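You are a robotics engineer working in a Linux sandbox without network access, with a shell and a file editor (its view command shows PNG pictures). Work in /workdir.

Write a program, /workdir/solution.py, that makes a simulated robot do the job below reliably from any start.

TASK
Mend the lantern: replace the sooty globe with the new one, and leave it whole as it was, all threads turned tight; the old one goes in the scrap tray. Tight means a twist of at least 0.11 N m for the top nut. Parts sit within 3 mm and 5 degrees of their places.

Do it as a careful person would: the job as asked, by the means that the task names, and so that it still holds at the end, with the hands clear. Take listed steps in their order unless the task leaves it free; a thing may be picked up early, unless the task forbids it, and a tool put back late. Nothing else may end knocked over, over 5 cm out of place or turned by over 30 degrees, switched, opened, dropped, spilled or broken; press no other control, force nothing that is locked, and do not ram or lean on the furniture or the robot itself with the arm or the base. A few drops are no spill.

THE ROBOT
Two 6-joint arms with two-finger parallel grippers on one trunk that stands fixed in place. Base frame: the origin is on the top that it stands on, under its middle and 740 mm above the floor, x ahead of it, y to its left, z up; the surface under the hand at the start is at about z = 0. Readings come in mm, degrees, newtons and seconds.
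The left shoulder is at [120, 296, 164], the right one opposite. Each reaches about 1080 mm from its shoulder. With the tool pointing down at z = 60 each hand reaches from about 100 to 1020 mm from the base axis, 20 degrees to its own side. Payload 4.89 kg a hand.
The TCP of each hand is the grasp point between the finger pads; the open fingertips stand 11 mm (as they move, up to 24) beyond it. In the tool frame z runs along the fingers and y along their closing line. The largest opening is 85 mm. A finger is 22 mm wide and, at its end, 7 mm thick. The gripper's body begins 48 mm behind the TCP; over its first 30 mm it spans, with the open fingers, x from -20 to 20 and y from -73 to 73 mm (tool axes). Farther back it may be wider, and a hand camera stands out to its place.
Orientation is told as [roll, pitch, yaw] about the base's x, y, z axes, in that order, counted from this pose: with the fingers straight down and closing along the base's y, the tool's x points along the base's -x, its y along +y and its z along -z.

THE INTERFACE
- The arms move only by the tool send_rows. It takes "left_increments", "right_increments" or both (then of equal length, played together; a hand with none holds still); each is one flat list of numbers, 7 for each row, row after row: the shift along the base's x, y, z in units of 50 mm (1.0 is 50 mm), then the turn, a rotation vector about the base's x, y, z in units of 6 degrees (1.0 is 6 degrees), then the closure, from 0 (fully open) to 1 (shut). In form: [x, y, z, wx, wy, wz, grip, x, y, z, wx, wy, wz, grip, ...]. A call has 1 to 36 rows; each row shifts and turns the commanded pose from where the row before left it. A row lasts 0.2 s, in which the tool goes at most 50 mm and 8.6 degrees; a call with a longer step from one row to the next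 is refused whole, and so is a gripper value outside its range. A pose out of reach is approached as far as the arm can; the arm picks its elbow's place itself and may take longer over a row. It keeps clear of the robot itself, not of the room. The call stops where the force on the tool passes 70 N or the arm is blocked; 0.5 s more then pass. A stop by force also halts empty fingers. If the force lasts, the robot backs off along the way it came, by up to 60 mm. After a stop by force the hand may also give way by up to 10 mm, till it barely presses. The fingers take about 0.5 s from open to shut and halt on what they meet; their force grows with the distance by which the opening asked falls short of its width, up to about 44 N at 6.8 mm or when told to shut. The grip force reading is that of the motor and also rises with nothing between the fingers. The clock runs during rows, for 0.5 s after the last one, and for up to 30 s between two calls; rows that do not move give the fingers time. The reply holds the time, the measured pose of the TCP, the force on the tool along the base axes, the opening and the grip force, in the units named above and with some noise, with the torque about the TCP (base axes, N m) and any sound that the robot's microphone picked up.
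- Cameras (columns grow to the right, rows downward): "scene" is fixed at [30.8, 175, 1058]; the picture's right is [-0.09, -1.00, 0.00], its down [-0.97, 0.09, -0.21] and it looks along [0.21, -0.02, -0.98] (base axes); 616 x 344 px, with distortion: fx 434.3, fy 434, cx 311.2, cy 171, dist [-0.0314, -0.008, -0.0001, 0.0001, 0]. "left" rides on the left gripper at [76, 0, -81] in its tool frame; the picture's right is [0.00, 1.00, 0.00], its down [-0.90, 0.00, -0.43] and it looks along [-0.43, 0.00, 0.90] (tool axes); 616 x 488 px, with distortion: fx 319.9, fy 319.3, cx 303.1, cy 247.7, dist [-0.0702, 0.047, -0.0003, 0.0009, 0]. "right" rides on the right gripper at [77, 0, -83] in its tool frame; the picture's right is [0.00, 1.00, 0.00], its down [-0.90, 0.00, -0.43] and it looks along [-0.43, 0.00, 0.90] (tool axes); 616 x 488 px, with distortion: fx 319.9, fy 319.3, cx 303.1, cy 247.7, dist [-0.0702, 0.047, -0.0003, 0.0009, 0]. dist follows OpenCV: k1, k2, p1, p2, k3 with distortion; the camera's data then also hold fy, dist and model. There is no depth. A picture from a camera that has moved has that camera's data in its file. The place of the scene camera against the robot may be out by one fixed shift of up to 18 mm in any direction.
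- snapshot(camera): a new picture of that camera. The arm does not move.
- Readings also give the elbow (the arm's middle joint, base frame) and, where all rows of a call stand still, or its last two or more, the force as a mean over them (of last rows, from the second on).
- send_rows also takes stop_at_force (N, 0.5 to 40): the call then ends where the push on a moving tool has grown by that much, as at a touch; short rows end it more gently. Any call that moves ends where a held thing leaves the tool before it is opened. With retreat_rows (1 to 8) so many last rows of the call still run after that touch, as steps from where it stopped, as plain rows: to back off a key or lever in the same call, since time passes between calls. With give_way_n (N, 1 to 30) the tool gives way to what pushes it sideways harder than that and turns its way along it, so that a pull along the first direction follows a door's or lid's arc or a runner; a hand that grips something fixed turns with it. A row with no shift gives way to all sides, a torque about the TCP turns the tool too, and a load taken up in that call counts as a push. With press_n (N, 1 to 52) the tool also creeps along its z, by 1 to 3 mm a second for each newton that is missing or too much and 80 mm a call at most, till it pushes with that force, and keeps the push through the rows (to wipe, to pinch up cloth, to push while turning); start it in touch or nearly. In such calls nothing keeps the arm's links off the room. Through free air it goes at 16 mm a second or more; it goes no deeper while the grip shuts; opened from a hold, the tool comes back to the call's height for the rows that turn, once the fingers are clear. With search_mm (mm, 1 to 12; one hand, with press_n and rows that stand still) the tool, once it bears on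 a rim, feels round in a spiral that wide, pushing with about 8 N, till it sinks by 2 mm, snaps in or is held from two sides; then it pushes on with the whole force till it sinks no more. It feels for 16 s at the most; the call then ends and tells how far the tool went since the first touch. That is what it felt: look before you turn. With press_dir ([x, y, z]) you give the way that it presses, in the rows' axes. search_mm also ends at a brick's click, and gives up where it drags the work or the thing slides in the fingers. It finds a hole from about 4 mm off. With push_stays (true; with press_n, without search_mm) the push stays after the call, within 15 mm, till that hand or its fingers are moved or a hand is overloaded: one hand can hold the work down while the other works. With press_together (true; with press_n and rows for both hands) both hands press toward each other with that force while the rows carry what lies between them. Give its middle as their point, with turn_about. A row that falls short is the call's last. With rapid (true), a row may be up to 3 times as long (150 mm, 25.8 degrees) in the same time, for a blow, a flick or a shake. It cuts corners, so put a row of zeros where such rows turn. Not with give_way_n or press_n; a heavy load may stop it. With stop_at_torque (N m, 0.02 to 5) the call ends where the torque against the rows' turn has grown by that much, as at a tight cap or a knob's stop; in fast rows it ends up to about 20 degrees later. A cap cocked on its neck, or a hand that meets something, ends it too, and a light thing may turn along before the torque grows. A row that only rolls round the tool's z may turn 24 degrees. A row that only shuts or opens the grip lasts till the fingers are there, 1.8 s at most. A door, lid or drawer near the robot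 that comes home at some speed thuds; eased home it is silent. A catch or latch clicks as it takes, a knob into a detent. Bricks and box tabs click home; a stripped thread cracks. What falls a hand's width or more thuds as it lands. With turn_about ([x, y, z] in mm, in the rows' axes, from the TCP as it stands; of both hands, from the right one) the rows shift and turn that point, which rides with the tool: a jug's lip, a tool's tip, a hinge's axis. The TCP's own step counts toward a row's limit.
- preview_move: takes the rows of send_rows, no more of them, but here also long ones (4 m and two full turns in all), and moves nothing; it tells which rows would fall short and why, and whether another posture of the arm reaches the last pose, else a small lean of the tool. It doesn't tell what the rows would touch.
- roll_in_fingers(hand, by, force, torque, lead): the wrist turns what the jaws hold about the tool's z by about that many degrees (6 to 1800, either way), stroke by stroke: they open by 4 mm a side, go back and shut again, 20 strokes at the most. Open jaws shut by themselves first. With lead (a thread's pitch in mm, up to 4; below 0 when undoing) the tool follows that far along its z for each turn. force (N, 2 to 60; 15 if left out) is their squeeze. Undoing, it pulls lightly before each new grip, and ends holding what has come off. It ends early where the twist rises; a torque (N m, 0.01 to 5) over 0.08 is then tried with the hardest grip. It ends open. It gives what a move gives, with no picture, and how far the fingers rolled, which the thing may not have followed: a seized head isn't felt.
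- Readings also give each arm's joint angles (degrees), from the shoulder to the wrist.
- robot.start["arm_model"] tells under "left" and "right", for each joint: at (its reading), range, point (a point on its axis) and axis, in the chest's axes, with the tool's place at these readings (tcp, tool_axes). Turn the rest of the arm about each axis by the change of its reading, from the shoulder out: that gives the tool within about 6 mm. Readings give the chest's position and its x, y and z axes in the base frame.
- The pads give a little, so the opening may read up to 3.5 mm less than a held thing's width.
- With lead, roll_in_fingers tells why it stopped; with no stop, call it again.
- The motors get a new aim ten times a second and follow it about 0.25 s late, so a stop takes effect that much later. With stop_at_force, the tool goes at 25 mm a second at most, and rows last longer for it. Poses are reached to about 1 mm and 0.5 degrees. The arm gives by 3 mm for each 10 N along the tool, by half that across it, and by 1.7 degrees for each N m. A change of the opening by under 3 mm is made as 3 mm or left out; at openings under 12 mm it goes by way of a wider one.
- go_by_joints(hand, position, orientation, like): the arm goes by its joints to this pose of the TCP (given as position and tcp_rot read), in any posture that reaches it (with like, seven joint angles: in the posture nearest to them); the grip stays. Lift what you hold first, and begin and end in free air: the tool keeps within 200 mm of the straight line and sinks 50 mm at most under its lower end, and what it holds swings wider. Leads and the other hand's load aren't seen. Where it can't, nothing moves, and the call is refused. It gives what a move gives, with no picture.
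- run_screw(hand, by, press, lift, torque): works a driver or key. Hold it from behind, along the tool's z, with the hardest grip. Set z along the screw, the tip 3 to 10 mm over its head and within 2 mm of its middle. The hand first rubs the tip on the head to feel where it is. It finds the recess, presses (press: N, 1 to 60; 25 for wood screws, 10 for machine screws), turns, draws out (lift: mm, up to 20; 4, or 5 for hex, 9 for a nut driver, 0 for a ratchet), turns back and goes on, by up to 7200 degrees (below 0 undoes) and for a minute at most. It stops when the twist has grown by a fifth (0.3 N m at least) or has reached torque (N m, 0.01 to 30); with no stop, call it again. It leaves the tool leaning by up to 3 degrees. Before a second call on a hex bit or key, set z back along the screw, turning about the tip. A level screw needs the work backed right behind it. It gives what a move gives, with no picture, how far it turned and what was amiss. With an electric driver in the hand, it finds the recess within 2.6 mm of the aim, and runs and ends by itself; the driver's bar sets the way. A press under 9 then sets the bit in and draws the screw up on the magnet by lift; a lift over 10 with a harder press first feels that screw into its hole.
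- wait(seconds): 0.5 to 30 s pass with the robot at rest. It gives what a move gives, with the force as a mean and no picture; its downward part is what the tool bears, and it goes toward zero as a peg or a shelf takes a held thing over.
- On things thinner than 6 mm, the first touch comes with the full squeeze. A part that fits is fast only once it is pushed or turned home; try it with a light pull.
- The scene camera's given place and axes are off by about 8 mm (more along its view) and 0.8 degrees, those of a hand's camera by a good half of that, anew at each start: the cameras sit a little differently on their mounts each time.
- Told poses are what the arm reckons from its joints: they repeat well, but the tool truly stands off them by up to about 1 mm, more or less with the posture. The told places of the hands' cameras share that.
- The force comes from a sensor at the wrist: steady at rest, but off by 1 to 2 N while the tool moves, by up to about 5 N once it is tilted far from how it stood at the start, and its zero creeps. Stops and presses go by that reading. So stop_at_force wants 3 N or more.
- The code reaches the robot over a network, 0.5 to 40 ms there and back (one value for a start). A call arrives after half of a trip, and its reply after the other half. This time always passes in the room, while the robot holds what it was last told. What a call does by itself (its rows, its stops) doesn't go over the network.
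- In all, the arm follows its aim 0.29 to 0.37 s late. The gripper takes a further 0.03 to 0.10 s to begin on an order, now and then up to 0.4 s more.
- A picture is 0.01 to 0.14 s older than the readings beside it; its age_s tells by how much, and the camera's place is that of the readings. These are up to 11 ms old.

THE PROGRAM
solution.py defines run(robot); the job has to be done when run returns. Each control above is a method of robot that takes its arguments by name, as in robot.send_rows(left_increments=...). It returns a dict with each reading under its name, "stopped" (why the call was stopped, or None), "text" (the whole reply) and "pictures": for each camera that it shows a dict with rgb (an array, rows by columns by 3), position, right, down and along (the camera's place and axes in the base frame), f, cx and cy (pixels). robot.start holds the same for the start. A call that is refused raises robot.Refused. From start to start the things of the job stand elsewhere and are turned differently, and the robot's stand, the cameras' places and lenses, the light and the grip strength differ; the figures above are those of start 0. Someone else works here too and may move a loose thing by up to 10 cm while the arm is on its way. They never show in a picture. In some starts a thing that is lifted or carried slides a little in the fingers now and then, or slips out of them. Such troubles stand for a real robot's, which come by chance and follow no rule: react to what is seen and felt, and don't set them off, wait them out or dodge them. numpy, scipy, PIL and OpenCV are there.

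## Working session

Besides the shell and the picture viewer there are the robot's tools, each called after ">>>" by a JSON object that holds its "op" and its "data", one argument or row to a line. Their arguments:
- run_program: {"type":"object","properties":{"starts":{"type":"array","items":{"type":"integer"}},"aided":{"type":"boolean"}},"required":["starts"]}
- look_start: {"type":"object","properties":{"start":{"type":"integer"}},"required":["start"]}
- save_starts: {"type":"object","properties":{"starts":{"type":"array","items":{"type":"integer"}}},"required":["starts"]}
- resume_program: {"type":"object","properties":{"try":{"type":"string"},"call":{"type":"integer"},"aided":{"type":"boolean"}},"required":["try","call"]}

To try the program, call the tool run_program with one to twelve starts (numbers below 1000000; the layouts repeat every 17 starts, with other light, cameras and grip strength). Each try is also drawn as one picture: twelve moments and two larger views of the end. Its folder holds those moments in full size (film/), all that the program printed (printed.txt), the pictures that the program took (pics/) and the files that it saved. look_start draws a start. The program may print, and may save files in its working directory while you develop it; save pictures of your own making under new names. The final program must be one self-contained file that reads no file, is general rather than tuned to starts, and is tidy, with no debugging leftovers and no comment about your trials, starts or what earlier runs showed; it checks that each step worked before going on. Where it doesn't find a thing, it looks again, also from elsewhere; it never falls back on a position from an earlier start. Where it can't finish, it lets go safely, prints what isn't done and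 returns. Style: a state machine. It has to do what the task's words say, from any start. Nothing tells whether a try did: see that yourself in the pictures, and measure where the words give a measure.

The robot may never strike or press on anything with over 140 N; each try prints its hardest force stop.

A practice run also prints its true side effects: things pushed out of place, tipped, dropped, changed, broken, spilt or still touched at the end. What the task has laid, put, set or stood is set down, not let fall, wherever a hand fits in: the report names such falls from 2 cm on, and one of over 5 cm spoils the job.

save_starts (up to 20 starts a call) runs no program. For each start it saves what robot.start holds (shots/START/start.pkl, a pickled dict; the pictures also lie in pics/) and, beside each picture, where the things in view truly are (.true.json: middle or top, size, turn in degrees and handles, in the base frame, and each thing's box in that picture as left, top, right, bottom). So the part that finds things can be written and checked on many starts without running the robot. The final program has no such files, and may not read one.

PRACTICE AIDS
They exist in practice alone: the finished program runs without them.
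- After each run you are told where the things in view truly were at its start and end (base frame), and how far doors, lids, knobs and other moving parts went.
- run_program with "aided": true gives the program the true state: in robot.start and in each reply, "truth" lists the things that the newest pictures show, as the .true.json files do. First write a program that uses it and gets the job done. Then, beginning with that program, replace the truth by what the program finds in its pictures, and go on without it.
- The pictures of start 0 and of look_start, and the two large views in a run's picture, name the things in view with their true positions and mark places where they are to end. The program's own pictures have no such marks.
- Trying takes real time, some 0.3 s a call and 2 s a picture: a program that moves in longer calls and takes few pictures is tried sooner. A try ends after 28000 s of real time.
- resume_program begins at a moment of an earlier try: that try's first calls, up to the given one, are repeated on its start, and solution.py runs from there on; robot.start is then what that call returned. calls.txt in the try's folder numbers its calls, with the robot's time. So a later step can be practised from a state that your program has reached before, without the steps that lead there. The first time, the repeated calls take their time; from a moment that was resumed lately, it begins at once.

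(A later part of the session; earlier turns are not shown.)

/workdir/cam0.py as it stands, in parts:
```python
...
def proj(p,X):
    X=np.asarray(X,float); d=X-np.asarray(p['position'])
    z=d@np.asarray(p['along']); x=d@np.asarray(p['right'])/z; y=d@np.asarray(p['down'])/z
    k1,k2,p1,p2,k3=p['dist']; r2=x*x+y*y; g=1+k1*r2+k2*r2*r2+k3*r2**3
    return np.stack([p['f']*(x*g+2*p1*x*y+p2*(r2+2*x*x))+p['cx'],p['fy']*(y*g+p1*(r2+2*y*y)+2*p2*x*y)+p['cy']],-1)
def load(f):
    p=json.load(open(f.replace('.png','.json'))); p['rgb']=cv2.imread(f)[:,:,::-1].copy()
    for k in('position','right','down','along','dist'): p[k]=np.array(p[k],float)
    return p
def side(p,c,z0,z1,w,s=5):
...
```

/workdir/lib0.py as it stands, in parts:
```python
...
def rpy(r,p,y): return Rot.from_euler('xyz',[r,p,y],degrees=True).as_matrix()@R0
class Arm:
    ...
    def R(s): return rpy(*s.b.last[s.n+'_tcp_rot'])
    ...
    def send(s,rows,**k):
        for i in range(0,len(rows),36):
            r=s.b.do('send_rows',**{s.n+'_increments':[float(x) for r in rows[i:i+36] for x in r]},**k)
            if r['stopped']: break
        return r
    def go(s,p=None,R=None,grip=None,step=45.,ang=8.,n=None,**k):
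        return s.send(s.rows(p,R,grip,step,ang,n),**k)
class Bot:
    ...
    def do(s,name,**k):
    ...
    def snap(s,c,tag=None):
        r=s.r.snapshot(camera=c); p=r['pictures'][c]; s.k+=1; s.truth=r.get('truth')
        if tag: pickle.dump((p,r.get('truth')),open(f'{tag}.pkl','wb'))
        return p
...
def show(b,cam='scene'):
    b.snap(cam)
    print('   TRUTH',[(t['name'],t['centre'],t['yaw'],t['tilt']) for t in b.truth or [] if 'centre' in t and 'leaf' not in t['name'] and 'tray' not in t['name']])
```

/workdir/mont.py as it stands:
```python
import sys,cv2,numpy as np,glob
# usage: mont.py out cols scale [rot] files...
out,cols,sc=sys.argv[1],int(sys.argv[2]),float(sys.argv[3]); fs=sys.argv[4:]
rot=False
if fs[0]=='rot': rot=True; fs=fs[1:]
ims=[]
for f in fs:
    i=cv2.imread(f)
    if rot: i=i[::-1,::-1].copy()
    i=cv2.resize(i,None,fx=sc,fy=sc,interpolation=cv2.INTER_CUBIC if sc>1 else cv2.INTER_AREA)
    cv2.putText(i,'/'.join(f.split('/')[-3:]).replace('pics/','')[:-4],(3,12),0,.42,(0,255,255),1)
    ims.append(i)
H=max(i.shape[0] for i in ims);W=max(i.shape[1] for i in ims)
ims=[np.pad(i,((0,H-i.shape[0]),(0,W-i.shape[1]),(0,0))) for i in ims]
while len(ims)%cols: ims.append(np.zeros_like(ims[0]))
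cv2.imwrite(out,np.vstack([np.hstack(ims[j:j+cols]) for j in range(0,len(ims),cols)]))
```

View /workdir/pics/m.png

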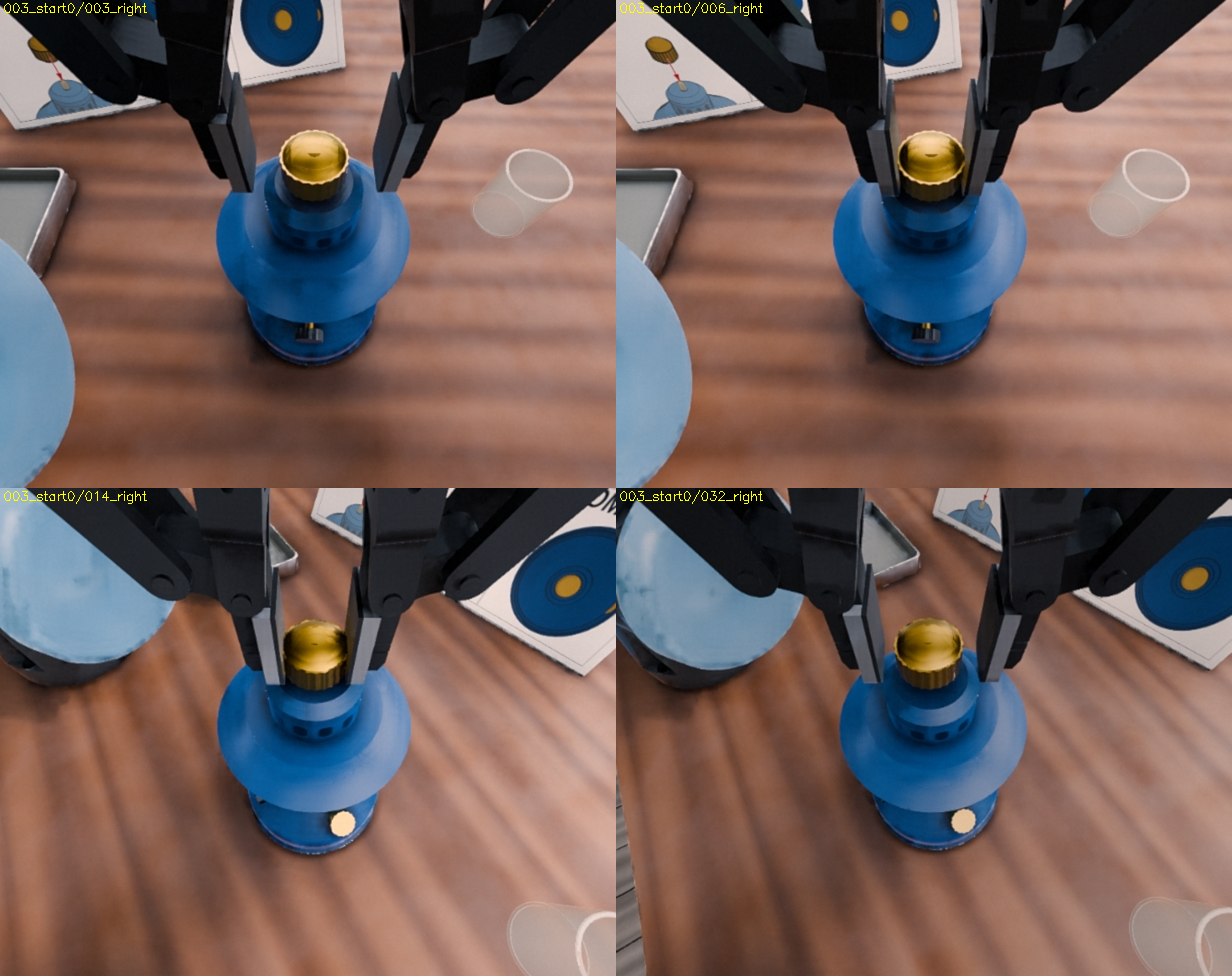

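```bash
cd /workdir && cat > body.py <<'E'
def run(robot):
    b=Bot(robot); L,R=b.L,b.Rr
    c=np.array([201,117,0.])
    R.grip=0.55
    z=215
    for i in range(8):
        R.go(c+[0,0,z],rpy(0,0,-60),grip=0.55)
        R.go(c+[0,0,z],rpy(0,0,-60),grip=0.74)
        R.send([[0,0,0.5/8/50,0,0,22.5/6,0.74]]*8); z+=0.5
        R.send([[0,0,1/50,0,0,0,0.74]]*2+[[0,0,0,0,0,0,0.74]]*3)
        show(b,'right')
        if b.last['right_force'][2]>-1.5: break
        R.send([[0,0,-1/50,0,0,0,0.74]]*2)
        R.go(grip=0.55)
        R.send([[0,0,0,0,0,-22.5/6,0.55]]*8)
    R.go(c+[0,0,260],rpy(0,0,0),step=15)
    show(b,'right')
E
cat lib0.py body.py > solution.py
```

```text
(no output)
```

>>> {"op": "resume_program", "data": {
  "try": "003_start0",
  "call": 24,
  "aided": true
}}

```text
start 0: the program ran to its end; ended at 258 s after 7 calls; force stops 0; side effects: lantern nut is still touched; picture: runs/004_start0/film.png
truly, at the start (base frame, mm): lantern tank middle [203.0, 116.0, 97.0], turned -94.0 degrees; new globe middle [294.0, -84.0, 35.0], turned -116.0 degrees; lantern hood middle [203.0, 116.0, 165.0], turned -94.0 degrees; top nut middle [203.0, 116.0, 194.0], turned -94.0 degrees; scrap tray top [280.0, 450.0, 4.0], turned -90.0 degrees; lantern leaflet middle [562.0, 295.0, 133.0], turned -74.0 degrees; scrap tray middle [280.0, 450.0, 13.0], turned -90.0 degrees
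truly, at the end (base frame, mm): lantern tank middle [200.0, 116.0, 97.0], turned -48.0 degrees; new globe middle [294.0, -84.0, 35.0], turned -116.0 degrees; lantern hood middle [200.0, 116.0, 165.0], turned -49.0 degrees; top nut middle [200.0, 116.0, 245.0], turned -118.0 degrees; scrap tray top [280.0, 450.0, 4.0], turned -90.0 degrees; lantern leaflet middle [562.0, 295.0, 133.0], turned -74.0 degrees; scrap tray middle [280.0, 450.0, 13.0], turned -90.0 degrees
1 send_rows {} t 249.4 r [201.9, 116.7, 215.4] [-0.2, -0.1, -59.9] F [0.2, 0.8, 0.6] T [-0.11, 0.05, -0.01] gap 37.1 0.0 
2 send_rows {} t 250.3 r [201.1, 116.6, 215.5] [0.1, -0.4, -59.9] F [2.6, 0.6, 0.9] T [-0.14, 0.11, -0.01] gap 24.3 16.8 
3 send_rows {} t 252.6 r [200.2, 116.3, 214.1] [0.2, -0.1, 119.9] F [-0.1, 0.3, 0.0] T [-0.09, -0.02, -0.06] gap 25.3 17.8 
4 send_rows {} t 254.2 r [200.5, 116.7, 217.8] [0.2, -0.1, 119.9] F [-0.2, 0.7, -0.2] T [-0.12, -0.02, -0.01] gap 25.3 18.0 
   TRUTH [('lantern tank', [200.0, 116.0, 97.0], -48.0, 0), ('new globe', [294.0, -84.0, 35.0], -116.0, 0), ('lantern hood', [200.0, 116.0, 165.0], -49.0, 0), ('top nut', [200.0, 116.0, 204.0], 2.0, 0)]
6 send_rows {} t 258.0 r [200.2, 116.1, 259.4] [-0.2, -0.2, 0.2] F [-0.1, 0.9, -0.2] T [-0.15, -0.01, -0.01] gap 25.3 17.8 
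   TRUTH [('lantern tank', [200.0, 116.0, 97.0], -48.0, 0), ('new globe', [294.0, -84.0, 35.0], -116.0, 0), ('lantern hood', [200.0, 116.0, 165.0], -49.0, 0), ('top nut', [200.0, 116.0, 245.0], -118.0, 0)]
```

```bash
cd /workdir && ls && cat runs/004_start0/calls.txt | tail -9; d=runs/004_start0/pics; ls $d | grep png | tr '\n' ' '; python3 mont.py pics/m.png 2 1 rot $(ls $d/*right.png | tail -n 2)
```

```text
body.py
cam0.py
lib0.py
mont.py
pics
runs
shots
solution.py
start0
tab2.py
tabulate.py
23 245.7 s roll_in_fingers
24 245.7 s snapshot
25 249.4 s send_rows
26 250.3 s send_rows
27 252.6 s send_rows
28 254.2 s send_rows
29 254.2 s snapshot
30 258.0 s send_rows
31 258.0 s snapshot
033_right.png 038_right.png 040_right.png 
```

View /workdir/pics/m.png

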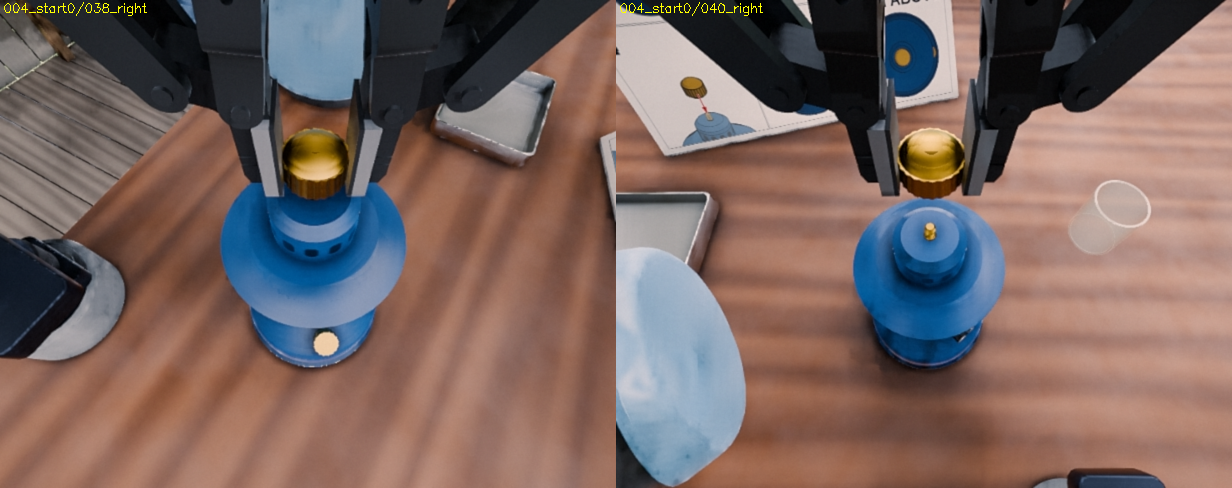

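```bash
cd /workdir && cat >> lib0.py <<'E'
def brief(b,names=('lantern tank','top nut'),cam='scene'):
    b.snap(cam)
    print('      ',[(t['name'][-4:],t['centre'],t['yaw'],t['tilt']) for t in b.truth or [] if 'centre' in t and t['name'] in names])
E
cat > body.py <<'E'
def run(robot):
    b=Bot(robot); L,R=b.L,b.Rr
    brief(b,cam='right')
    for i in range(8):
        R.send([[0,0,0.5/8/50,0,0,22.5/6/2,0.74]]*2)
        brief(b,cam='right')
E
cat lib0.py body.py > solution.py
```

```text
(no output)
```

>>> {"op": "resume_program", "data": {
  "try": "004_start0",
  "call": 26,
  "aided": true
}}

```text
start 0: the program ran to its end; ended at 259 s after 17 calls; force stops 0; side effects: lantern nut is still touched; picture: runs/005_start0/film.png
truly, at the start (base frame, mm): lantern tank middle [203.0, 116.0, 97.0], turned -94.0 degrees; new globe middle [294.0, -84.0, 35.0], turned -116.0 degrees; lantern hood middle [203.0, 116.0, 165.0], turned -94.0 degrees; top nut middle [203.0, 116.0, 194.0], turned -94.0 degrees; scrap tray top [280.0, 450.0, 4.0], turned -90.0 degrees; lantern leaflet middle [562.0, 295.0, 133.0], turned -74.0 degrees; scrap tray middle [280.0, 450.0, 13.0], turned -90.0 degrees
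truly, at the end (base frame, mm): lantern tank middle [201.0, 114.0, 97.0], turned -61.0 degrees; lantern hood middle [201.0, 114.0, 165.0], turned -61.0 degrees; top nut middle [201.0, 115.0, 200.0], turned -11.0 degrees; scrap tray top [280.0, 450.0, 4.0], turned -90.0 degrees; lantern leaflet middle [562.0, 295.0, 133.0], turned -74.0 degrees; scrap tray middle [280.0, 450.0, 13.0], turned -90.0 degrees
       [('tank', [201.0, 117.0, 97.0], -93.0, 0), (' nut', [201.0, 117.0, 200.0], -45.0, 0)]
2 send_rows {} t 251.4 r [200.4, 116.8, 215.3] [0.0, -0.3, -37.9] F [-0.6, 0.0, 0.5] T [-0.13, 0.0, -0.19] gap 25.0 17.7 
       [('tank', [200.0, 117.0, 97.0], -78.0, 0), (' nut', [200.0, 117.0, 200.0], -28.0, 0)]
4 send_rows {} t 252.5 r [200.5, 116.9, 215.2] [0.0, -0.3, -15.1] F [0.2, 0.3, 0.5] T [-0.02, 0.01, -0.12] gap 24.3 17.2 
       [('tank', [200.0, 117.0, 97.0], -78.0, 0), (' nut', [200.0, 117.0, 200.0], -28.0, 0)]
6 send_rows {} t 253.6 r [200.6, 117.1, 215.1] [0.0, -0.3, 7.3] F [-0.1, 1.1, 0.2] T [-0.12, -0.02, -0.08] gap 25.3 18.5 
       [('tank', [200.0, 117.0, 97.0], -78.0, 0), (' nut', [200.0, 117.0, 200.0], -28.0, 0)]
8 send_rows {} t 254.7 r [200.2, 116.8, 215.6] [0.1, -0.3, 29.9] F [-1.0, 2.6, 0.8] T [-0.02, 0.01, -0.06] gap 25.3 19.0 
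       [('tank', [200.0, 117.0, 97.0], -78.0, 0), (' nut', [200.0, 117.0, 200.0], -28.0, 0)]
10 send_rows {} t 255.8 r [200.9, 116.8, 215.6] [0.1, -0.2, 51.9] F [-0.8, -0.5, 0.5] T [-0.04, -0.02, -0.24] gap 24.3 16.7 
       [('tank', [200.0, 116.0, 97.0], -75.0, 0), (' nut', [200.0, 116.0, 200.0], -25.0, 0)]
12 send_rows {} t 256.9 r [200.6, 116.9, 216.0] [0.2, -0.1, 75.0] F [-1.3, 1.1, -1.3] T [-0.1, -0.03, 0.01] gap 25.0 18.0 
       [('tank', [200.0, 116.0, 97.0], -75.0, 0), (' nut', [200.0, 116.0, 200.0], -26.0, 0)]
14 send_rows {} t 258.0 r [200.6, 116.4, 216.0] [0.2, -0.1, 97.0] F [-0.6, 0.5, 0.2] T [-0.12, -0.01, -0.23] gap 25.0 17.8 
       [('tank', [201.0, 114.0, 97.0], -61.0, 0), (' nut', [201.0, 114.0, 200.0], -11.0, 0)]
16 send_rows {} t 259.1 r [200.5, 116.2, 216.5] [0.3, -0.1, 120.1] F [-2.4, 0.0, 0.8] T [-0.13, 0.07, 0.0] gap 25.0 17.3 
       [('tank', [201.0, 114.0, 97.0], -61.0, 0), (' nut', [201.0, 115.0, 200.0], -11.0, 0)]
```

```bash
cd /workdir && cat >> lib0.py <<'E'
def G(gap): return float(np.clip(np.interp(gap,[0,22.2,37.1,47.4,85.1],[1,0.74,0.55,0.45,0]),0,1))
def look_at(c,az,pitch,d):
    R=Rot.from_euler('z',az,degrees=True).as_matrix()@rpy(0,-pitch,0)
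    return np.array(c)-d*R[:,2],R
E
cat > body.py <<'E'
ALL=('lantern tank','top nut','lantern hood','sooty globe','new globe')
def run(robot):
    b=Bot(robot); L,R=b.L,b.Rr; R.grip=0.74
    c=np.array([200,116,0.]); D=rpy(0,0,0)
    pn=np.array([420,-150,0.]); ph=np.array([330,-230,0.])
    R.go(pn+[0,0,260],D); R.go(pn+[0,0,45],D)
    R.go(pn+[0,0,20],D,step=2,stop_at_force=3)
    R.go(grip=0.5); brief(b,ALL,'right')
    R.go(pn+[0,0,100],D); brief(b,ALL,'right')
    R.go(pn+[0,0,260],D); R.go(c+[0,0,260],D,grip=0.25); R.go(c+[0,0,186],D,step=15)
    R.go(grip=0.55); brief(b,ALL,'right')
    R.go(c+[0,0,250],D,step=10); b.do('wait',seconds=0.5); brief(b,ALL,'right')
    R.go(c+[0,0,300],D); 
    R.go([330,20,330],D)
    p,Q=look_at([330,20,270],-100,70,70)
    L.go([400,300,376]); L.go(p,Q); b.snap('left','under')
    L.go([400,300,376],D); L.go([441,455,376],D)
    R.go(ph+[0,0,330],D); R.go(ph+[0,0,60],D)
    R.go(ph+[0,0,30],D,step=2,stop_at_force=3)
    R.go(grip=0.25); brief(b,ALL,'right')
    R.go(ph+[0,0,130],D); brief(b,ALL,'right')
    R.go(ph+[0,0,260],D); R.go(c+[0,0,260],D,grip=0.); brief(b,ALL,'right')
    R.go(c+[0,0,158],D,step=15); brief(b,ALL,'right')
    R.go(grip=0.345); brief(b,ALL,'right')
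    R.go(c+[0,0,290],D,step=10); b.do('wait',seconds=0.5); brief(b,ALL,'right')
    p,Q=look_at(c+[0,0,120],-100,50,130)
    R.go([330,-60,290],D)
    L.go([300,300,376]); L.go(p,Q); b.snap('left','bare')
    L.go([300,300,376],D)
    L.go(c+[50,0,260],D); b.snap('left','bare2')
    L.go([441,455,376],D)
E
cat lib0.py body.py > solution.py
```

```text
(no output)
```

>>> {"op": "resume_program", "data": {
  "try": "004_start0",
  "call": 31,
  "aided": true
}}

```text
start 0: the program ran to its end; ended at 324 s after 47 calls; force stops 0; side effects: lantern old globe is still touched; picture: runs/006_start0/film.png
truly, at the start (base frame, mm): lantern tank middle [203.0, 116.0, 97.0], turned -94.0 degrees; new globe middle [294.0, -84.0, 35.0], turned -116.0 degrees; lantern hood middle [203.0, 116.0, 165.0], turned -94.0 degrees; top nut middle [203.0, 116.0, 194.0], turned -94.0 degrees; scrap tray top [280.0, 450.0, 4.0], turned -90.0 degrees; lantern leaflet middle [562.0, 295.0, 133.0], turned -74.0 degrees; scrap tray middle [280.0, 450.0, 13.0], turned -90.0 degrees
truly, at the end (base frame, mm): lantern tank middle [200.0, 116.0, 97.0], turned -48.0 degrees; new globe middle [294.0, -84.0, 35.0], turned -116.0 degrees; lantern hood middle [332.0, -229.0, 20.0], turned -45.0 degrees; top nut middle [420.0, -149.0, 10.0], turned -118.0 degrees; sooty globe middle [331.0, -60.0, 251.0], turned -48.0 degrees; scrap tray top [280.0, 450.0, 4.0], turned -90.0 degrees; lantern leaflet middle [562.0, 295.0, 133.0], turned -74.0 degrees; scrap tray middle [280.0, 450.0, 13.0], turned -90.0 degrees
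0, 0)]
30 send_rows {} t 300.7 r [329.9, -229.9, 259.6] [0.4, -0.1, 0.3] F [0.0, 0.4, 0.0] T [-0.07, 0.01, -0.02] gap 64.3 0.1 
31 send_rows {} t 303.3 r [200.3, 115.7, 260.0] [-0.3, 0.1, -0.1] F [-0.7, 0.0, 0.3] T [-0.02, -0.1, -0.02] gap 85.1 0.1 
       [('tank', [200.0, 116.0, 97.0], -48.0, 0), ('lobe', [294.0, -84.0, 35.0], -116.0, 0), ('hood', [332.0, -229.0, 20.0], -45.0, 0), (' nut', [420.0, -149.0, 10.0], -118.0, 0), ('lobe', [200.0, 116.0, 119.0], -49.0, 0)]
33 send_rows {} t 305.4 r [200.3, 116.1, 157.6] [0.0, 0.1, 0.0] F [0.3, 0.5, 0.7] T [-0.08, 0.07, 0.0] gap 85.1 0.0 
       [('tank', [200.0, 116.0, 97.0], -48.0, 0), ('lobe', [294.0, -84.0, 35.0], -116.0, 0), ('hood', [332.0, -229.0, 20.0], -45.0, 0), (' nut', [420.0, -149.0, 10.0], -118.0, 0), ('lobe', [200.0, 116.0, 119.0], -49.0, 0)]
35 send_rows {} t 306.5 r [200.3, 116.1, 157.7] [0.1, 0.1, 0.0] F [0.0, 0.3, 0.9] T [-0.07, 0.04, 0.01] gap 57.0 1.8 
       [('tank', [200.0, 116.0, 97.0], -48.0, 0), ('lobe', [294.0, -84.0, 35.0], -116.0, 0), ('hood', [332.0, -229.0, 20.0], -45.0, 0), (' nut', [420.0, -149.0, 10.0], -118.0, 0), ('lobe', [200.0, 116.0, 119.0], -48.0, 0)]
37 send_rows {} t 310.0 r [200.1, 115.6, 290.6] [0.1, 0.1, 0.0] F [-0.2, 0.4, -0.8] T [-0.07, -0.01, 0.0] gap 57.0 1.0 
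38 wait {'seconds': 0.5} t 311.1 r [200.1, 115.7, 290.6] [0.1, 0.1, 0.0] F [0.1, 0.6, -0.7] T [-0.09, 0.02, 0.0] gap 57.0 1.3 
       [('tank', [200.0, 116.0, 97.0], -48.0, 0), ('lobe', [294.0, -84.0, 35.0], -116.0, 0), ('hood', [332.0, -229.0, 20.0], -45.0, 0), (' nut', [420.0, -149.0, 10.0], -118.0, 0), ('lobe', [200.0, 116.0, 252.0], -48.0, 0)]
40 send_rows {} t 312.9 r [330.4, -59.7, 290.4] [-0.2, -0.2, 0.0] F [0.0, 0.5, -0.2] T [-0.09, 0.01, 0.0] gap 57.0 1.5 
41 send_rows {} t 314.8 l [299.0, 300.0, 376.4] [-0.1, 0.1, 0.1] F [-0.1, 0.4, 0.1] T [-0.03, 0.0, -0.01] gap 85.1 0.1 
42 send_rows {} t 317.4 l [248.4, 245.6, 267.2] [-12.7, -31.9, -57.2] F [-0.1, 0.6, -0.8] T [-0.13, -0.05, 0.03] gap 85.1 0.0 ["left hand out of reach, approached as far as the arm can: row 10 (row 10: the arm would meet the robot's body; short by 15.0 mm and 8.0 degrees)"]
44 send_rows {} t 320.1 l [299.3, 299.9, 376.3] [-0.1, -0.2, 0.0] F [-0.1, -0.3, 0.0] T [0.06, -0.03, -0.02] gap 85.1 0.1 
45 send_rows {} t 321.7 l [250.1, 115.8, 259.5] [0.1, 0.0, 0.0] F [0.0, -0.2, 0.1] T [0.06, 0.01, 0.01] gap 85.1 0.0 
47 send_rows {} t 324.4 l [441.5, 455.2, 376.3] [-0.4, 0.1, 0.0] F [-0.3, 0.0, 0.1] T [0.02, -0.04, 0.01] gap 85.1 0.0
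```

```bash
cd /workdir && grep -v '^     ' runs/006_start0/printed.txt | head -24 | cut -c1-230; d=runs/006_start0/pics; ls $d | grep png | tr '\n' ' '; python3 mont.py pics/m.png 4 0.7 rot $(ls $d/*.png | tail -n 12)
```

```text
1 send_rows {} t 260.3 r [420.9, -150.2, 260.0] [-0.2, 0.2, -0.3] F [0.2, 0.7, 0.1] T [-0.12, 0.04, -0.01] gap 25.3 18.0 
2 send_rows {} t 262.0 r [419.5, -149.8, 45.4] [0.3, 0.2, 0.3] F [0.1, 0.1, 0.1] T [-0.03, 0.02, 0.02] gap 25.3 18.1 
3 send_rows {'stop_at_force': 3} t 265.1 r [419.8, -149.6, 24.2] [0.2, -0.3, 0.3] F [0.3, 0.9, 1.1] T [-0.14, 0.02, 0.01] gap 25.3 17.8 ["stopped in row 13 (right hand): the force on the tool changed by as much as was asked; the c
4 send_rows {} t 266.2 r [419.8, -149.6, 24.1] [0.2, -0.3, 0.3] F [-0.2, 0.8, 0.7] T [-0.14, 0.0, 0.02] gap 41.9 0.0 
6 send_rows {} t 267.3 r [420.3, -150.7, 100.5] [-0.2, 0.0, -0.3] F [0.0, 0.6, 0.2] T [-0.11, 0.02, 0.0] gap 41.9 0.1 
8 send_rows {} t 268.8 r [419.2, -149.4, 259.8] [-0.2, 0.0, -0.2] F [-0.1, 0.5, -0.2] T [-0.1, -0.01, -0.02] gap 41.9 0.1 
9 send_rows {} t 271.1 r [199.9, 115.8, 259.9] [-0.2, 0.0, 0.2] F [0.3, 0.7, 0.1] T [-0.11, 0.04, -0.01] gap 64.0 0.0 
10 send_rows {} t 272.8 r [199.8, 116.0, 185.4] [0.4, 0.1, 0.2] F [0.1, 0.3, 0.7] T [-0.05, 0.03, 0.01] gap 64.0 0.1 
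11 send_rows {} t 274.6 r [199.8, 116.0, 185.3] [0.4, 0.1, -0.3] F [-0.1, 0.3, 0.5] T [-0.08, -0.01, 0.02] gap 41.3 16.9 
13 send_rows {} t 276.7 r [200.2, 116.3, 250.0] [0.0, 0.1, 0.2] F [0.3, 0.8, -0.8] T [-0.13, 0.02, -0.01] gap 41.3 17.1 
14 wait {'seconds': 0.5} t 277.7 r [200.2, 116.2, 250.0] [0.0, 0.1, 0.2] F [-0.2, 0.6, -0.8] T [-0.11, -0.04, -0.01] gap 41.3 16.9 
16 send_rows {} t 278.8 r [200.1, 116.2, 299.9] [0.0, 0.1, 0.2] F [-0.2, 0.6, -0.6] T [-0.12, -0.01, -0.01] gap 41.3 16.8 
17 send_rows {} t 280.3 r [329.8, 19.3, 330.2] [-0.1, -0.4, -0.3] F [0.0, 0.6, -0.2] T [-0.1, 0.0, 0.03] gap 41.3 16.6 
18 send_rows {} t 281.8 l [400.0, 299.6, 376.5] [0.2, -0.1, 0.0] F [-0.2, 0.3, 0.0] T [-0.01, -0.01, -0.02] gap 85.1 0.2 
19 send_rows {} t 285.6 l [341.7, 85.4, 293.3] [0.0, -70.0, -100.0] F [-0.1, 0.9, -2.2] T [-0.39, 0.03, 0.0] gap 85.1 0.1 
21 send_rows {} t 289.3 l [400.0, 299.9, 376.0] [-0.2, 0.1, 0.1] F [-0.3, 0.1, 0.1] T [0.01, -0.07, -0.01] gap 85.1 0.0 
22 send_rows {} t 290.8 l [440.8, 455.0, 376.0] [-0.3, 0.2, 0.0] F [-0.3, -0.1, 0.0] T [0.02, -0.08, 0.0] gap 85.1 0.0 
23 send_rows {} t 292.6 r [330.2, -229.5, 329.8] [0.2, 0.3, 0.3] F [0.0, 0.7, -0.6] T [-0.1, 0.02, 0.0] gap 41.3 16.6 
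24 send_rows {} t 294.5 r [330.1, -231.0, 60.1] [-0.1, 0.0, -0.2] F [0.2, 0.6, -0.3] T [-0.1, 0.03, 0.01] gap 40.6 20.7 
25 send_rows {'stop_at_force': 3} t 297.2 r [331.2, -229.8, 44.4] [-0.1, 0.0, -0.2] F [0.2, 0.3, 0.7] T [-0.01, -0.03, -0.03] gap 40.6 20.7 ["stopped in row 11 (right hand): the force on the tool changed by as much as was asked; t
26 send_rows {} t 298.3 r [331.2, -229.8, 44.4] [-0.1, 0.0, -0.2] F [0.1, 0.5, 0.2] T [-0.06, 0.03, 0.0] gap 64.3 0.0 
28 send_rows {} t 299.4 r [329.3, -230.3, 130.2] [-0.1, -0.1, -0.2] F [-0.2, 0.5, 0.0] T [-0.08, -0.01, -0.04] gap 64.3 0.2 
30 send_rows {} t 300.7 r [329.9, -229.9, 259.6] [0.4, -0.1, 0.3] F [0.0, 0.4, 0.0] T [-0.07, 0.01, -0.02] gap 64.3 0.1 
31 send_rows {} t 303.3 r [200.3, 115.7, 260.0] [-0.3, 0.1, -0.1] F [-0.7, 0.0, 0.3] T [-0.02, -0.1, -0.02] gap 85.1 0.1 
042_right.png 048_right.png 050_right.png 056_right.png 059_right.png 064_left.png 072_right.png 074_right.png 077_right.png 080_right.png 082_right.png 085_right.png 089_left.png 093_left.png 
```

View /workdir/pics/m.png

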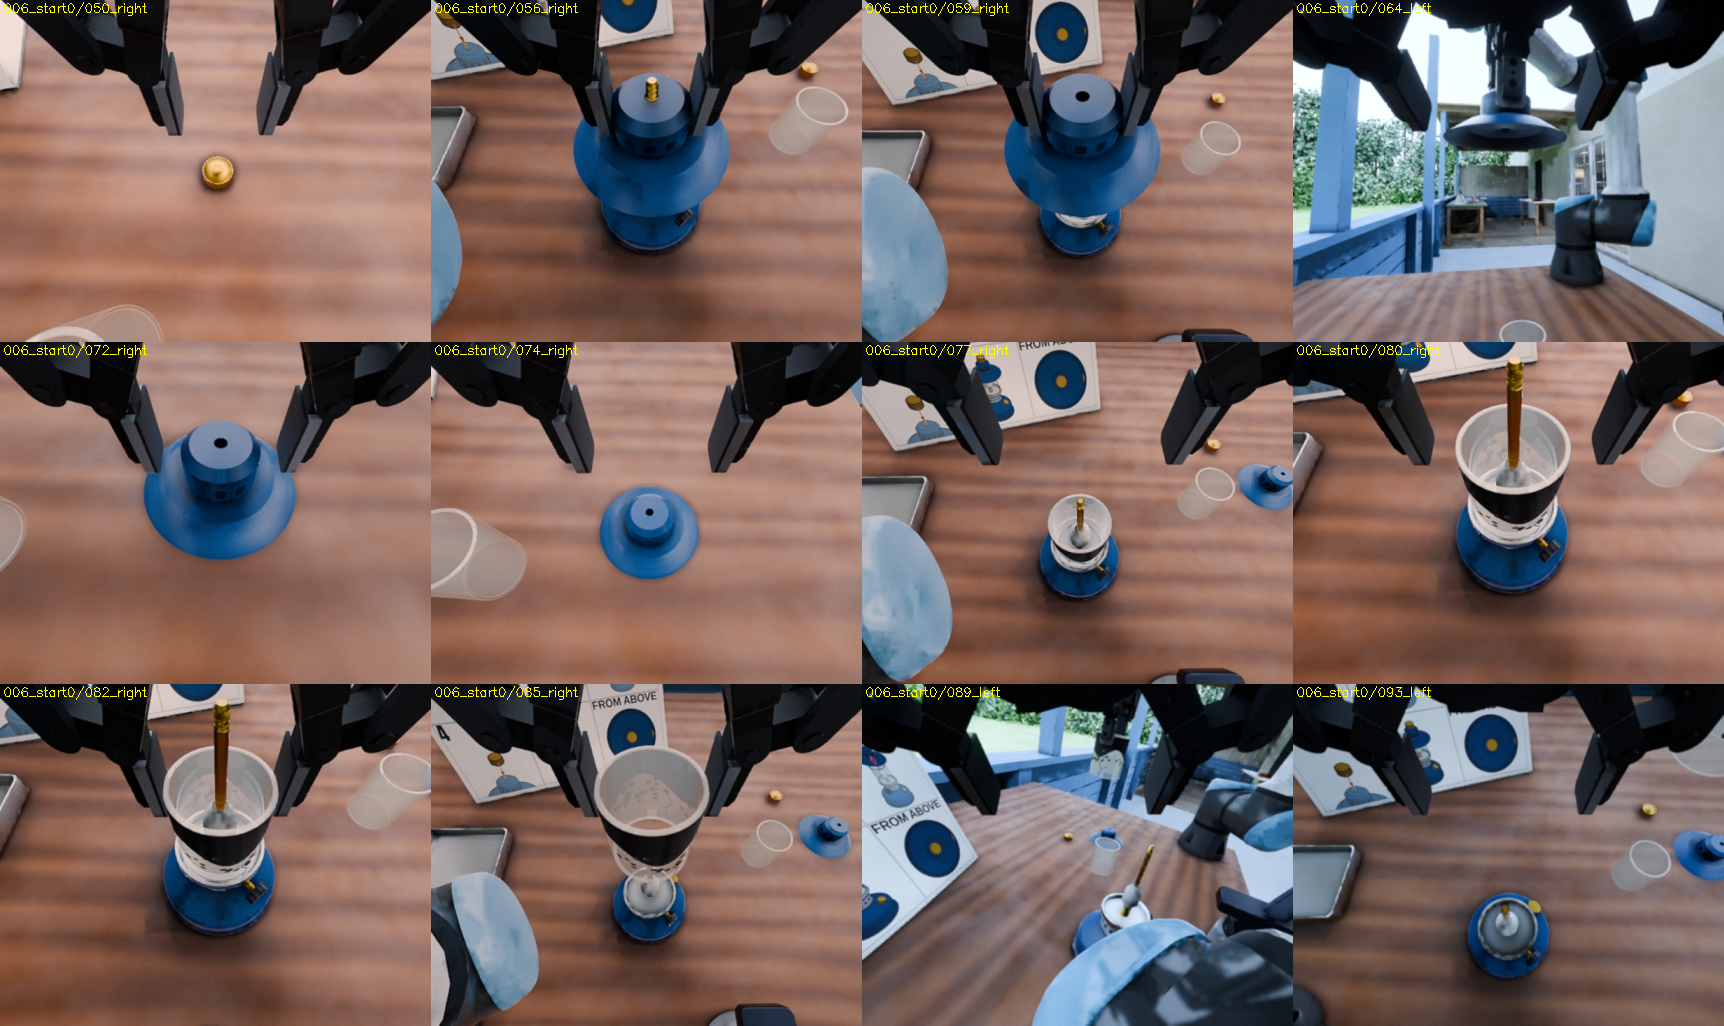

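```bash
cd /workdir && python3 -c "
from cam0 import *
d='runs/006_start0/pics/'
def top(p,c,z,w,s):
    a,b=np.meshgrid(np.arange(-w,w,1/s),np.arange(-w,w,1/s))
    uv=proj(p,np.stack([c[0]-b,c[1]-a,a*0+z],-1)).astype(np.float32)
    im=cv2.remap(p['rgb'],uv[...,0],uv[...,1],cv2.INTER_CUBIC)[:,:,::-1].copy()
    for x in range(-w,w,10):
        for y in range(-w,w,10): cv2.circle(im,(int((x+w)*s),int((y+w)*s)),1,(0,255,255),-1)
    return im
a=side(load(d+'064_left.png'),[330,20],240,360,60,5)
b=side(load(d+'089_left.png'),[200,116],70,190+0,60,5)
c=top(load(d+'093_left.png'),[200,116],90,60,5)
e=top(load(d+'072_right.png'),[332,-229],39,30,10)
f=top(load(d+'080_right.png'),[200,116],154,40,7.5)
g=side(load(d+'080_right.png'),[200,116],140,200,30,10)
cv2.imwrite('pics/m.png',np.vstack([np.hstack([x[:600,:600] for x in (a,b,c)]),np.hstack([x[:600,:600] for x in (e,f,g)])]))
"
```

```text
(no output)
```

View /workdir/pics/m.png

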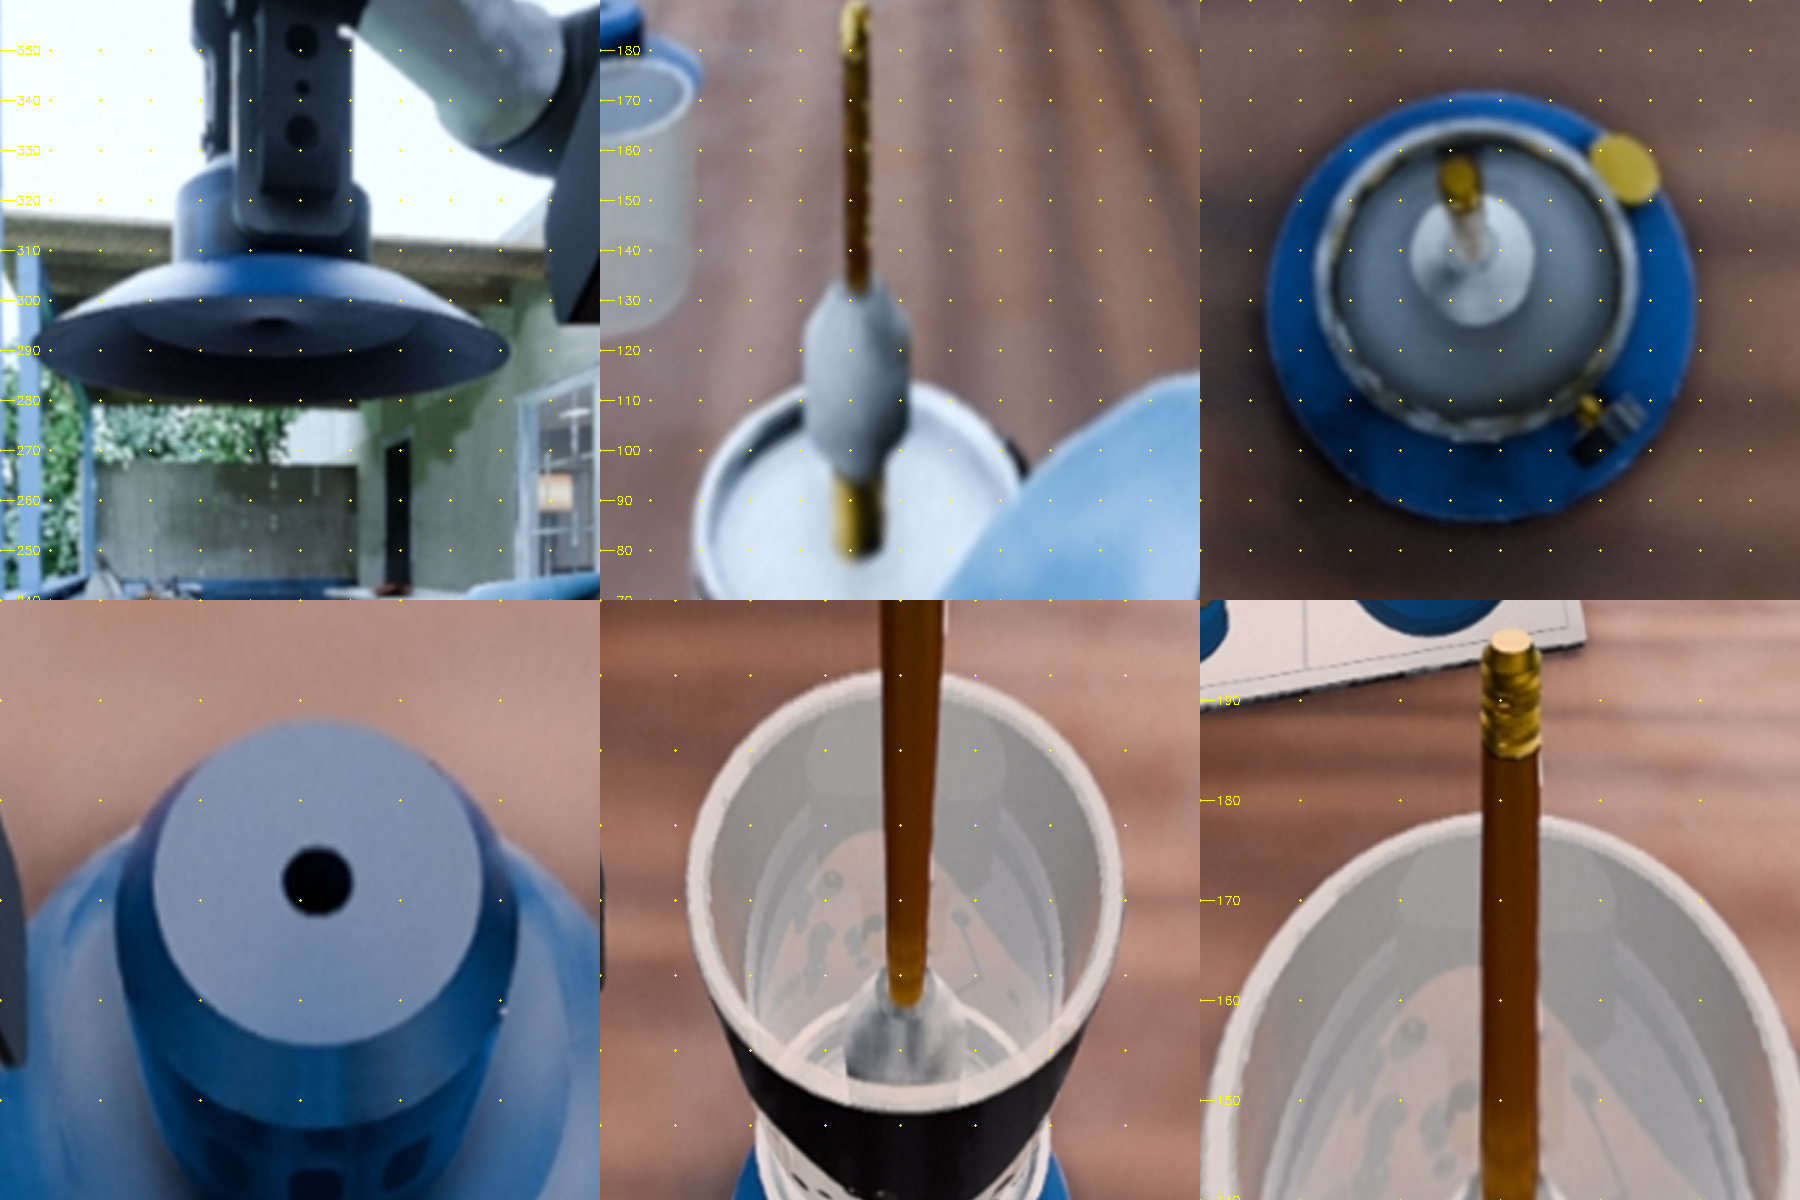

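```bash
cd /workdir && cat > body.py <<'E'
ALL=('lantern tank','top nut','lantern hood','sooty globe','new globe')
def run(robot):
    b=Bot(robot); L,R=b.L,b.Rr; R.grip=0.37; b.verbose=False
    c=np.array([200,116,0.]); D=rpy(0,0,0)
    def rep(tag): print(tag,R.p,'F',b.last['right_force'],b.last['right_finger_gap'],b.last['right_finger_force'],'stop' if b.last['stopped'] else '')
    R.go(c+[0,0,290],D); R.go(c+[0,0,170],D,step=15); rep('over')
    for dx in (0,1,2,3,-1,-2,-3):
        R.go(c+[dx,0,170],D); R.go(c+[dx,0,170],D)
        R.go(c+[dx,0,153],D,step=1.5,stop_at_force=4); rep(dx); brief(b,('lantern tank','sooty globe'),'right')
        R.go(R.p+[0,0,12],D,step=5)
    R.go(c+[0,0,170],D); R.go(c+[0,0,153],D,step=1.5,stop_at_force=4); rep('fin'); R.go(grip=0); R.go(c+[0,0,300],D,step=20)
    ph=np.array([332,-229,0.])
    R.go(ph+[0,0,300],D,grip=.25); R.go(ph+[0,0,41],D,step=30); R.go(grip=0.56); rep('hood'); R.go(ph+[0,0,270],D,step=20); R.go(c+[0,0,270],D,step=20)
    brief(b,ALL,'right')
    for dx in (0,1,2,3,4,-1,-2,-3,-4):
        R.go(c+[dx,0,231],D); R.go(c+[dx,0,231],D)
        R.go(c+[dx,0,210],D,step=1.5,stop_at_force=4); rep(dx); brief(b,('lantern tank','lantern hood'),'right')
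        R.go([R.p[0],R.p[1],231],D,step=5)
E
cat lib0.py body.py > solution.py; tail -1 runs/006_start0/calls.txt
```

```text
78 324.4 s send_rows
```

>>> {"op": "resume_program", "data": {
  "try": "006_start0",
  "call": 78,
  "aided": true
}}

```text
start 0: the program ran to its end; ended at 456 s after 92 calls; force stops 0; side effects: none; picture: runs/007_start0/film.png
truly, at the start (base frame, mm): lantern tank middle [203.0, 116.0, 97.0], turned -94.0 degrees; new globe middle [294.0, -84.0, 35.0], turned -116.0 degrees; lantern hood middle [203.0, 116.0, 165.0], turned -94.0 degrees; top nut middle [203.0, 116.0, 194.0], turned -94.0 degrees; scrap tray top [280.0, 450.0, 4.0], turned -90.0 degrees; lantern leaflet middle [562.0, 295.0, 133.0], turned -74.0 degrees; scrap tray middle [280.0, 450.0, 13.0], turned -90.0 degrees
truly, at the end (base frame, mm): lantern tank middle [200.0, 116.0, 97.0], turned -48.0 degrees; new globe middle [294.0, -84.0, 35.0], turned -116.0 degrees; lantern hood middle [258.0, -178.0, 20.0], turned -53.0 degrees; top nut middle [420.0, -149.0, 10.0], turned -118.0 degrees; sooty globe middle [199.0, 116.0, 119.0], turned -45.0 degrees; scrap tray top [280.0, 450.0, 4.0], turned -90.0 degrees; lantern leaflet middle [562.0, 295.0, 133.0], turned -74.0 degrees; scrap tray middle [280.0, 450.0, 13.0], turned -90.0 degrees
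.4, 0.5, 1.5] 56.0 18.3 stop
       [('tank', [200.0, 116.0, 97.0], -48.0, 0), ('lobe', [200.0, 117.0, 119.0], -45.0, 0)]
2 [201.7 116.8 156.3] F [0.1, 0.6, 1.1] 56.0 17.9 stop
       [('tank', [200.0, 116.0, 97.0], -48.0, 0), ('lobe', [201.0, 117.0, 119.0], -45.0, 0)]
3 [202.3 116.1 160.7] F [-1.2, 0.0, -0.5] 56.0 18.3 stop
       [('tank', [200.0, 116.0, 97.0], -48.0, 0), ('lobe', [202.0, 116.0, 124.0], -45.0, 1)]
-1 [199.  115.9 156. ] F [0.4, 0.3, 1.2] 56.0 18.0 stop
       [('tank', [200.0, 116.0, 97.0], -48.0, 0), ('lobe', [199.0, 116.0, 119.0], -46.0, 0)]
-2 [198.7 116.  156.2] F [0.8, 0.4, 1.1] 56.0 18.5 stop
       [('tank', [200.0, 116.0, 97.0], -48.0, 0), ('lobe', [199.0, 116.0, 119.0], -45.0, 0)]
-3 [197.2 115.6 162.4] F [1.3, 0.2, 0.5] 56.0 17.9 stop
       [('tank', [200.0, 116.0, 97.0], -48.0, 0), ('lobe', [197.0, 116.0, 125.0], -45.0, 0)]
fin [199.9 115.6 156.1] F [0.0, 0.5, 1.1] 56.0 18.1 stop
hood [ 332.2 -228.8   41.1] F [0.0, 0.6, 0.8] 37.1 0.0 
       [('tank', [200.0, 116.0, 97.0], -48.0, 0), ('lobe', [294.0, -84.0, 35.0], -116.0, 0), ('hood', [258.0, -178.0, 20.0], -53.0, 0), (' nut', [420.0, -149.0, 10.0], -118.0, 0), ('lobe', [199.0, 116.0, 119.0], -45.0, 0)]
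0 [200.2 116.3 209.6] F [-0.2, 0.0, 0.5] 37.1 0.0 
       [('tank', [200.0, 116.0, 97.0], -48.0, 0), ('hood', [258.0, -178.0, 20.0], -53.0, 0)]
1 [201.2 116.5 210.1] F [-0.2, 0.1, 0.4] 37.1 0.1 
       [('tank', [200.0, 116.0, 97.0], -48.0, 0), ('hood', [258.0, -178.0, 20.0], -53.0, 0)]
2 [202.1 115.6 209.4] F [0.0, 0.1, 0.5] 37.1 0.0 
       [('tank', [200.0, 116.0, 97.0], -48.0, 0), ('hood', [258.0, -178.0, 20.0], -53.0, 0)]
3 [203.5 116.  209.1] F [-0.3, 0.2, 0.8] 37.1 0.2 
       [('tank', [200.0, 116.0, 97.0], -48.0, 0), ('hood', [258.0, -178.0, 20.0], -53.0, 0)]
4 [203.2 115.9 209.5] F [-0.3, 0.4, 0.5] 37.1 0.1 
       [('tank', [200.0, 116.0, 97.0], -48.0, 0), ('hood', [258.0, -178.0, 20.0], -53.0, 0)]
-1 [198.5 115.4 209.9] F [0.1, 0.4, 0.7] 37.1 0.1 
       [('tank', [200.0, 116.0, 97.0], -48.0, 0), ('hood', [258.0, -178.0, 20.0], -53.0, 0)]
-2 [197.3 115.4 210.3] F [-0.3, 0.3, 0.4] 37.1 0.1 
       [('tank', [200.0, 116.0, 97.0], -48.0, 0), ('hood', [258.0, -178.0, 20.0], -53.0, 0)]
-3 [196.4 115.7 210.5] F [0.1, 0.5, 0.6] 37.1 0.0 
       [('tank', [200.0, 116.0, 97.0], -48.0, 0), ('hood', [258.0, -178.0, 20.0], -53.0, 0)]
-4 [195.5 116.1 209.9] F [-0.1, 0.4, 0.8] 37.1 0.1 
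       [('tank', [200.0, 116.0, 97.0], -48.0, 0), ('hood', [258.0, -178.0, 20.0], -53.0, 0)]
```

```bash
cd /workdir; head -16 runs/007_start0/printed.txt
```

```text
over [199.8 116.3 170.6] F [0.0, 0.4, 0.0] 56.0 18.0 
0 [199.5 116.8 156.2] F [0.2, 0.7, 1.0] 56.0 18.3 stop
       [('tank', [200.0, 116.0, 97.0], -48.0, 0), ('lobe', [199.0, 117.0, 119.0], -45.0, 0)]
1 [200.4 116.5 156.3] F [0.4, 0.5, 1.5] 56.0 18.3 stop
       [('tank', [200.0, 116.0, 97.0], -48.0, 0), ('lobe', [200.0, 117.0, 119.0], -45.0, 0)]
2 [201.7 116.8 156.3] F [0.1, 0.6, 1.1] 56.0 17.9 stop
       [('tank', [200.0, 116.0, 97.0], -48.0, 0), ('lobe', [201.0, 117.0, 119.0], -45.0, 0)]
3 [202.3 116.1 160.7] F [-1.2, 0.0, -0.5] 56.0 18.3 stop
       [('tank', [200.0, 116.0, 97.0], -48.0, 0), ('lobe', [202.0, 116.0, 124.0], -45.0, 1)]
-1 [199.  115.9 156. ] F [0.4, 0.3, 1.2] 56.0 18.0 stop
       [('tank', [200.0, 116.0, 97.0], -48.0, 0), ('lobe', [199.0, 116.0, 119.0], -46.0, 0)]
-2 [198.7 116.  156.2] F [0.8, 0.4, 1.1] 56.0 18.5 stop
       [('tank', [200.0, 116.0, 97.0], -48.0, 0), ('lobe', [199.0, 116.0, 119.0], -45.0, 0)]
-3 [197.2 115.6 162.4] F [1.3, 0.2, 0.5] 56.0 17.9 stop
       [('tank', [200.0, 116.0, 97.0], -48.0, 0), ('lobe', [197.0, 116.0, 125.0], -45.0, 0)]
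fin [199.9 115.6 156.1] F [0.0, 0.5, 1.1] 56.0 18.1 stop
```

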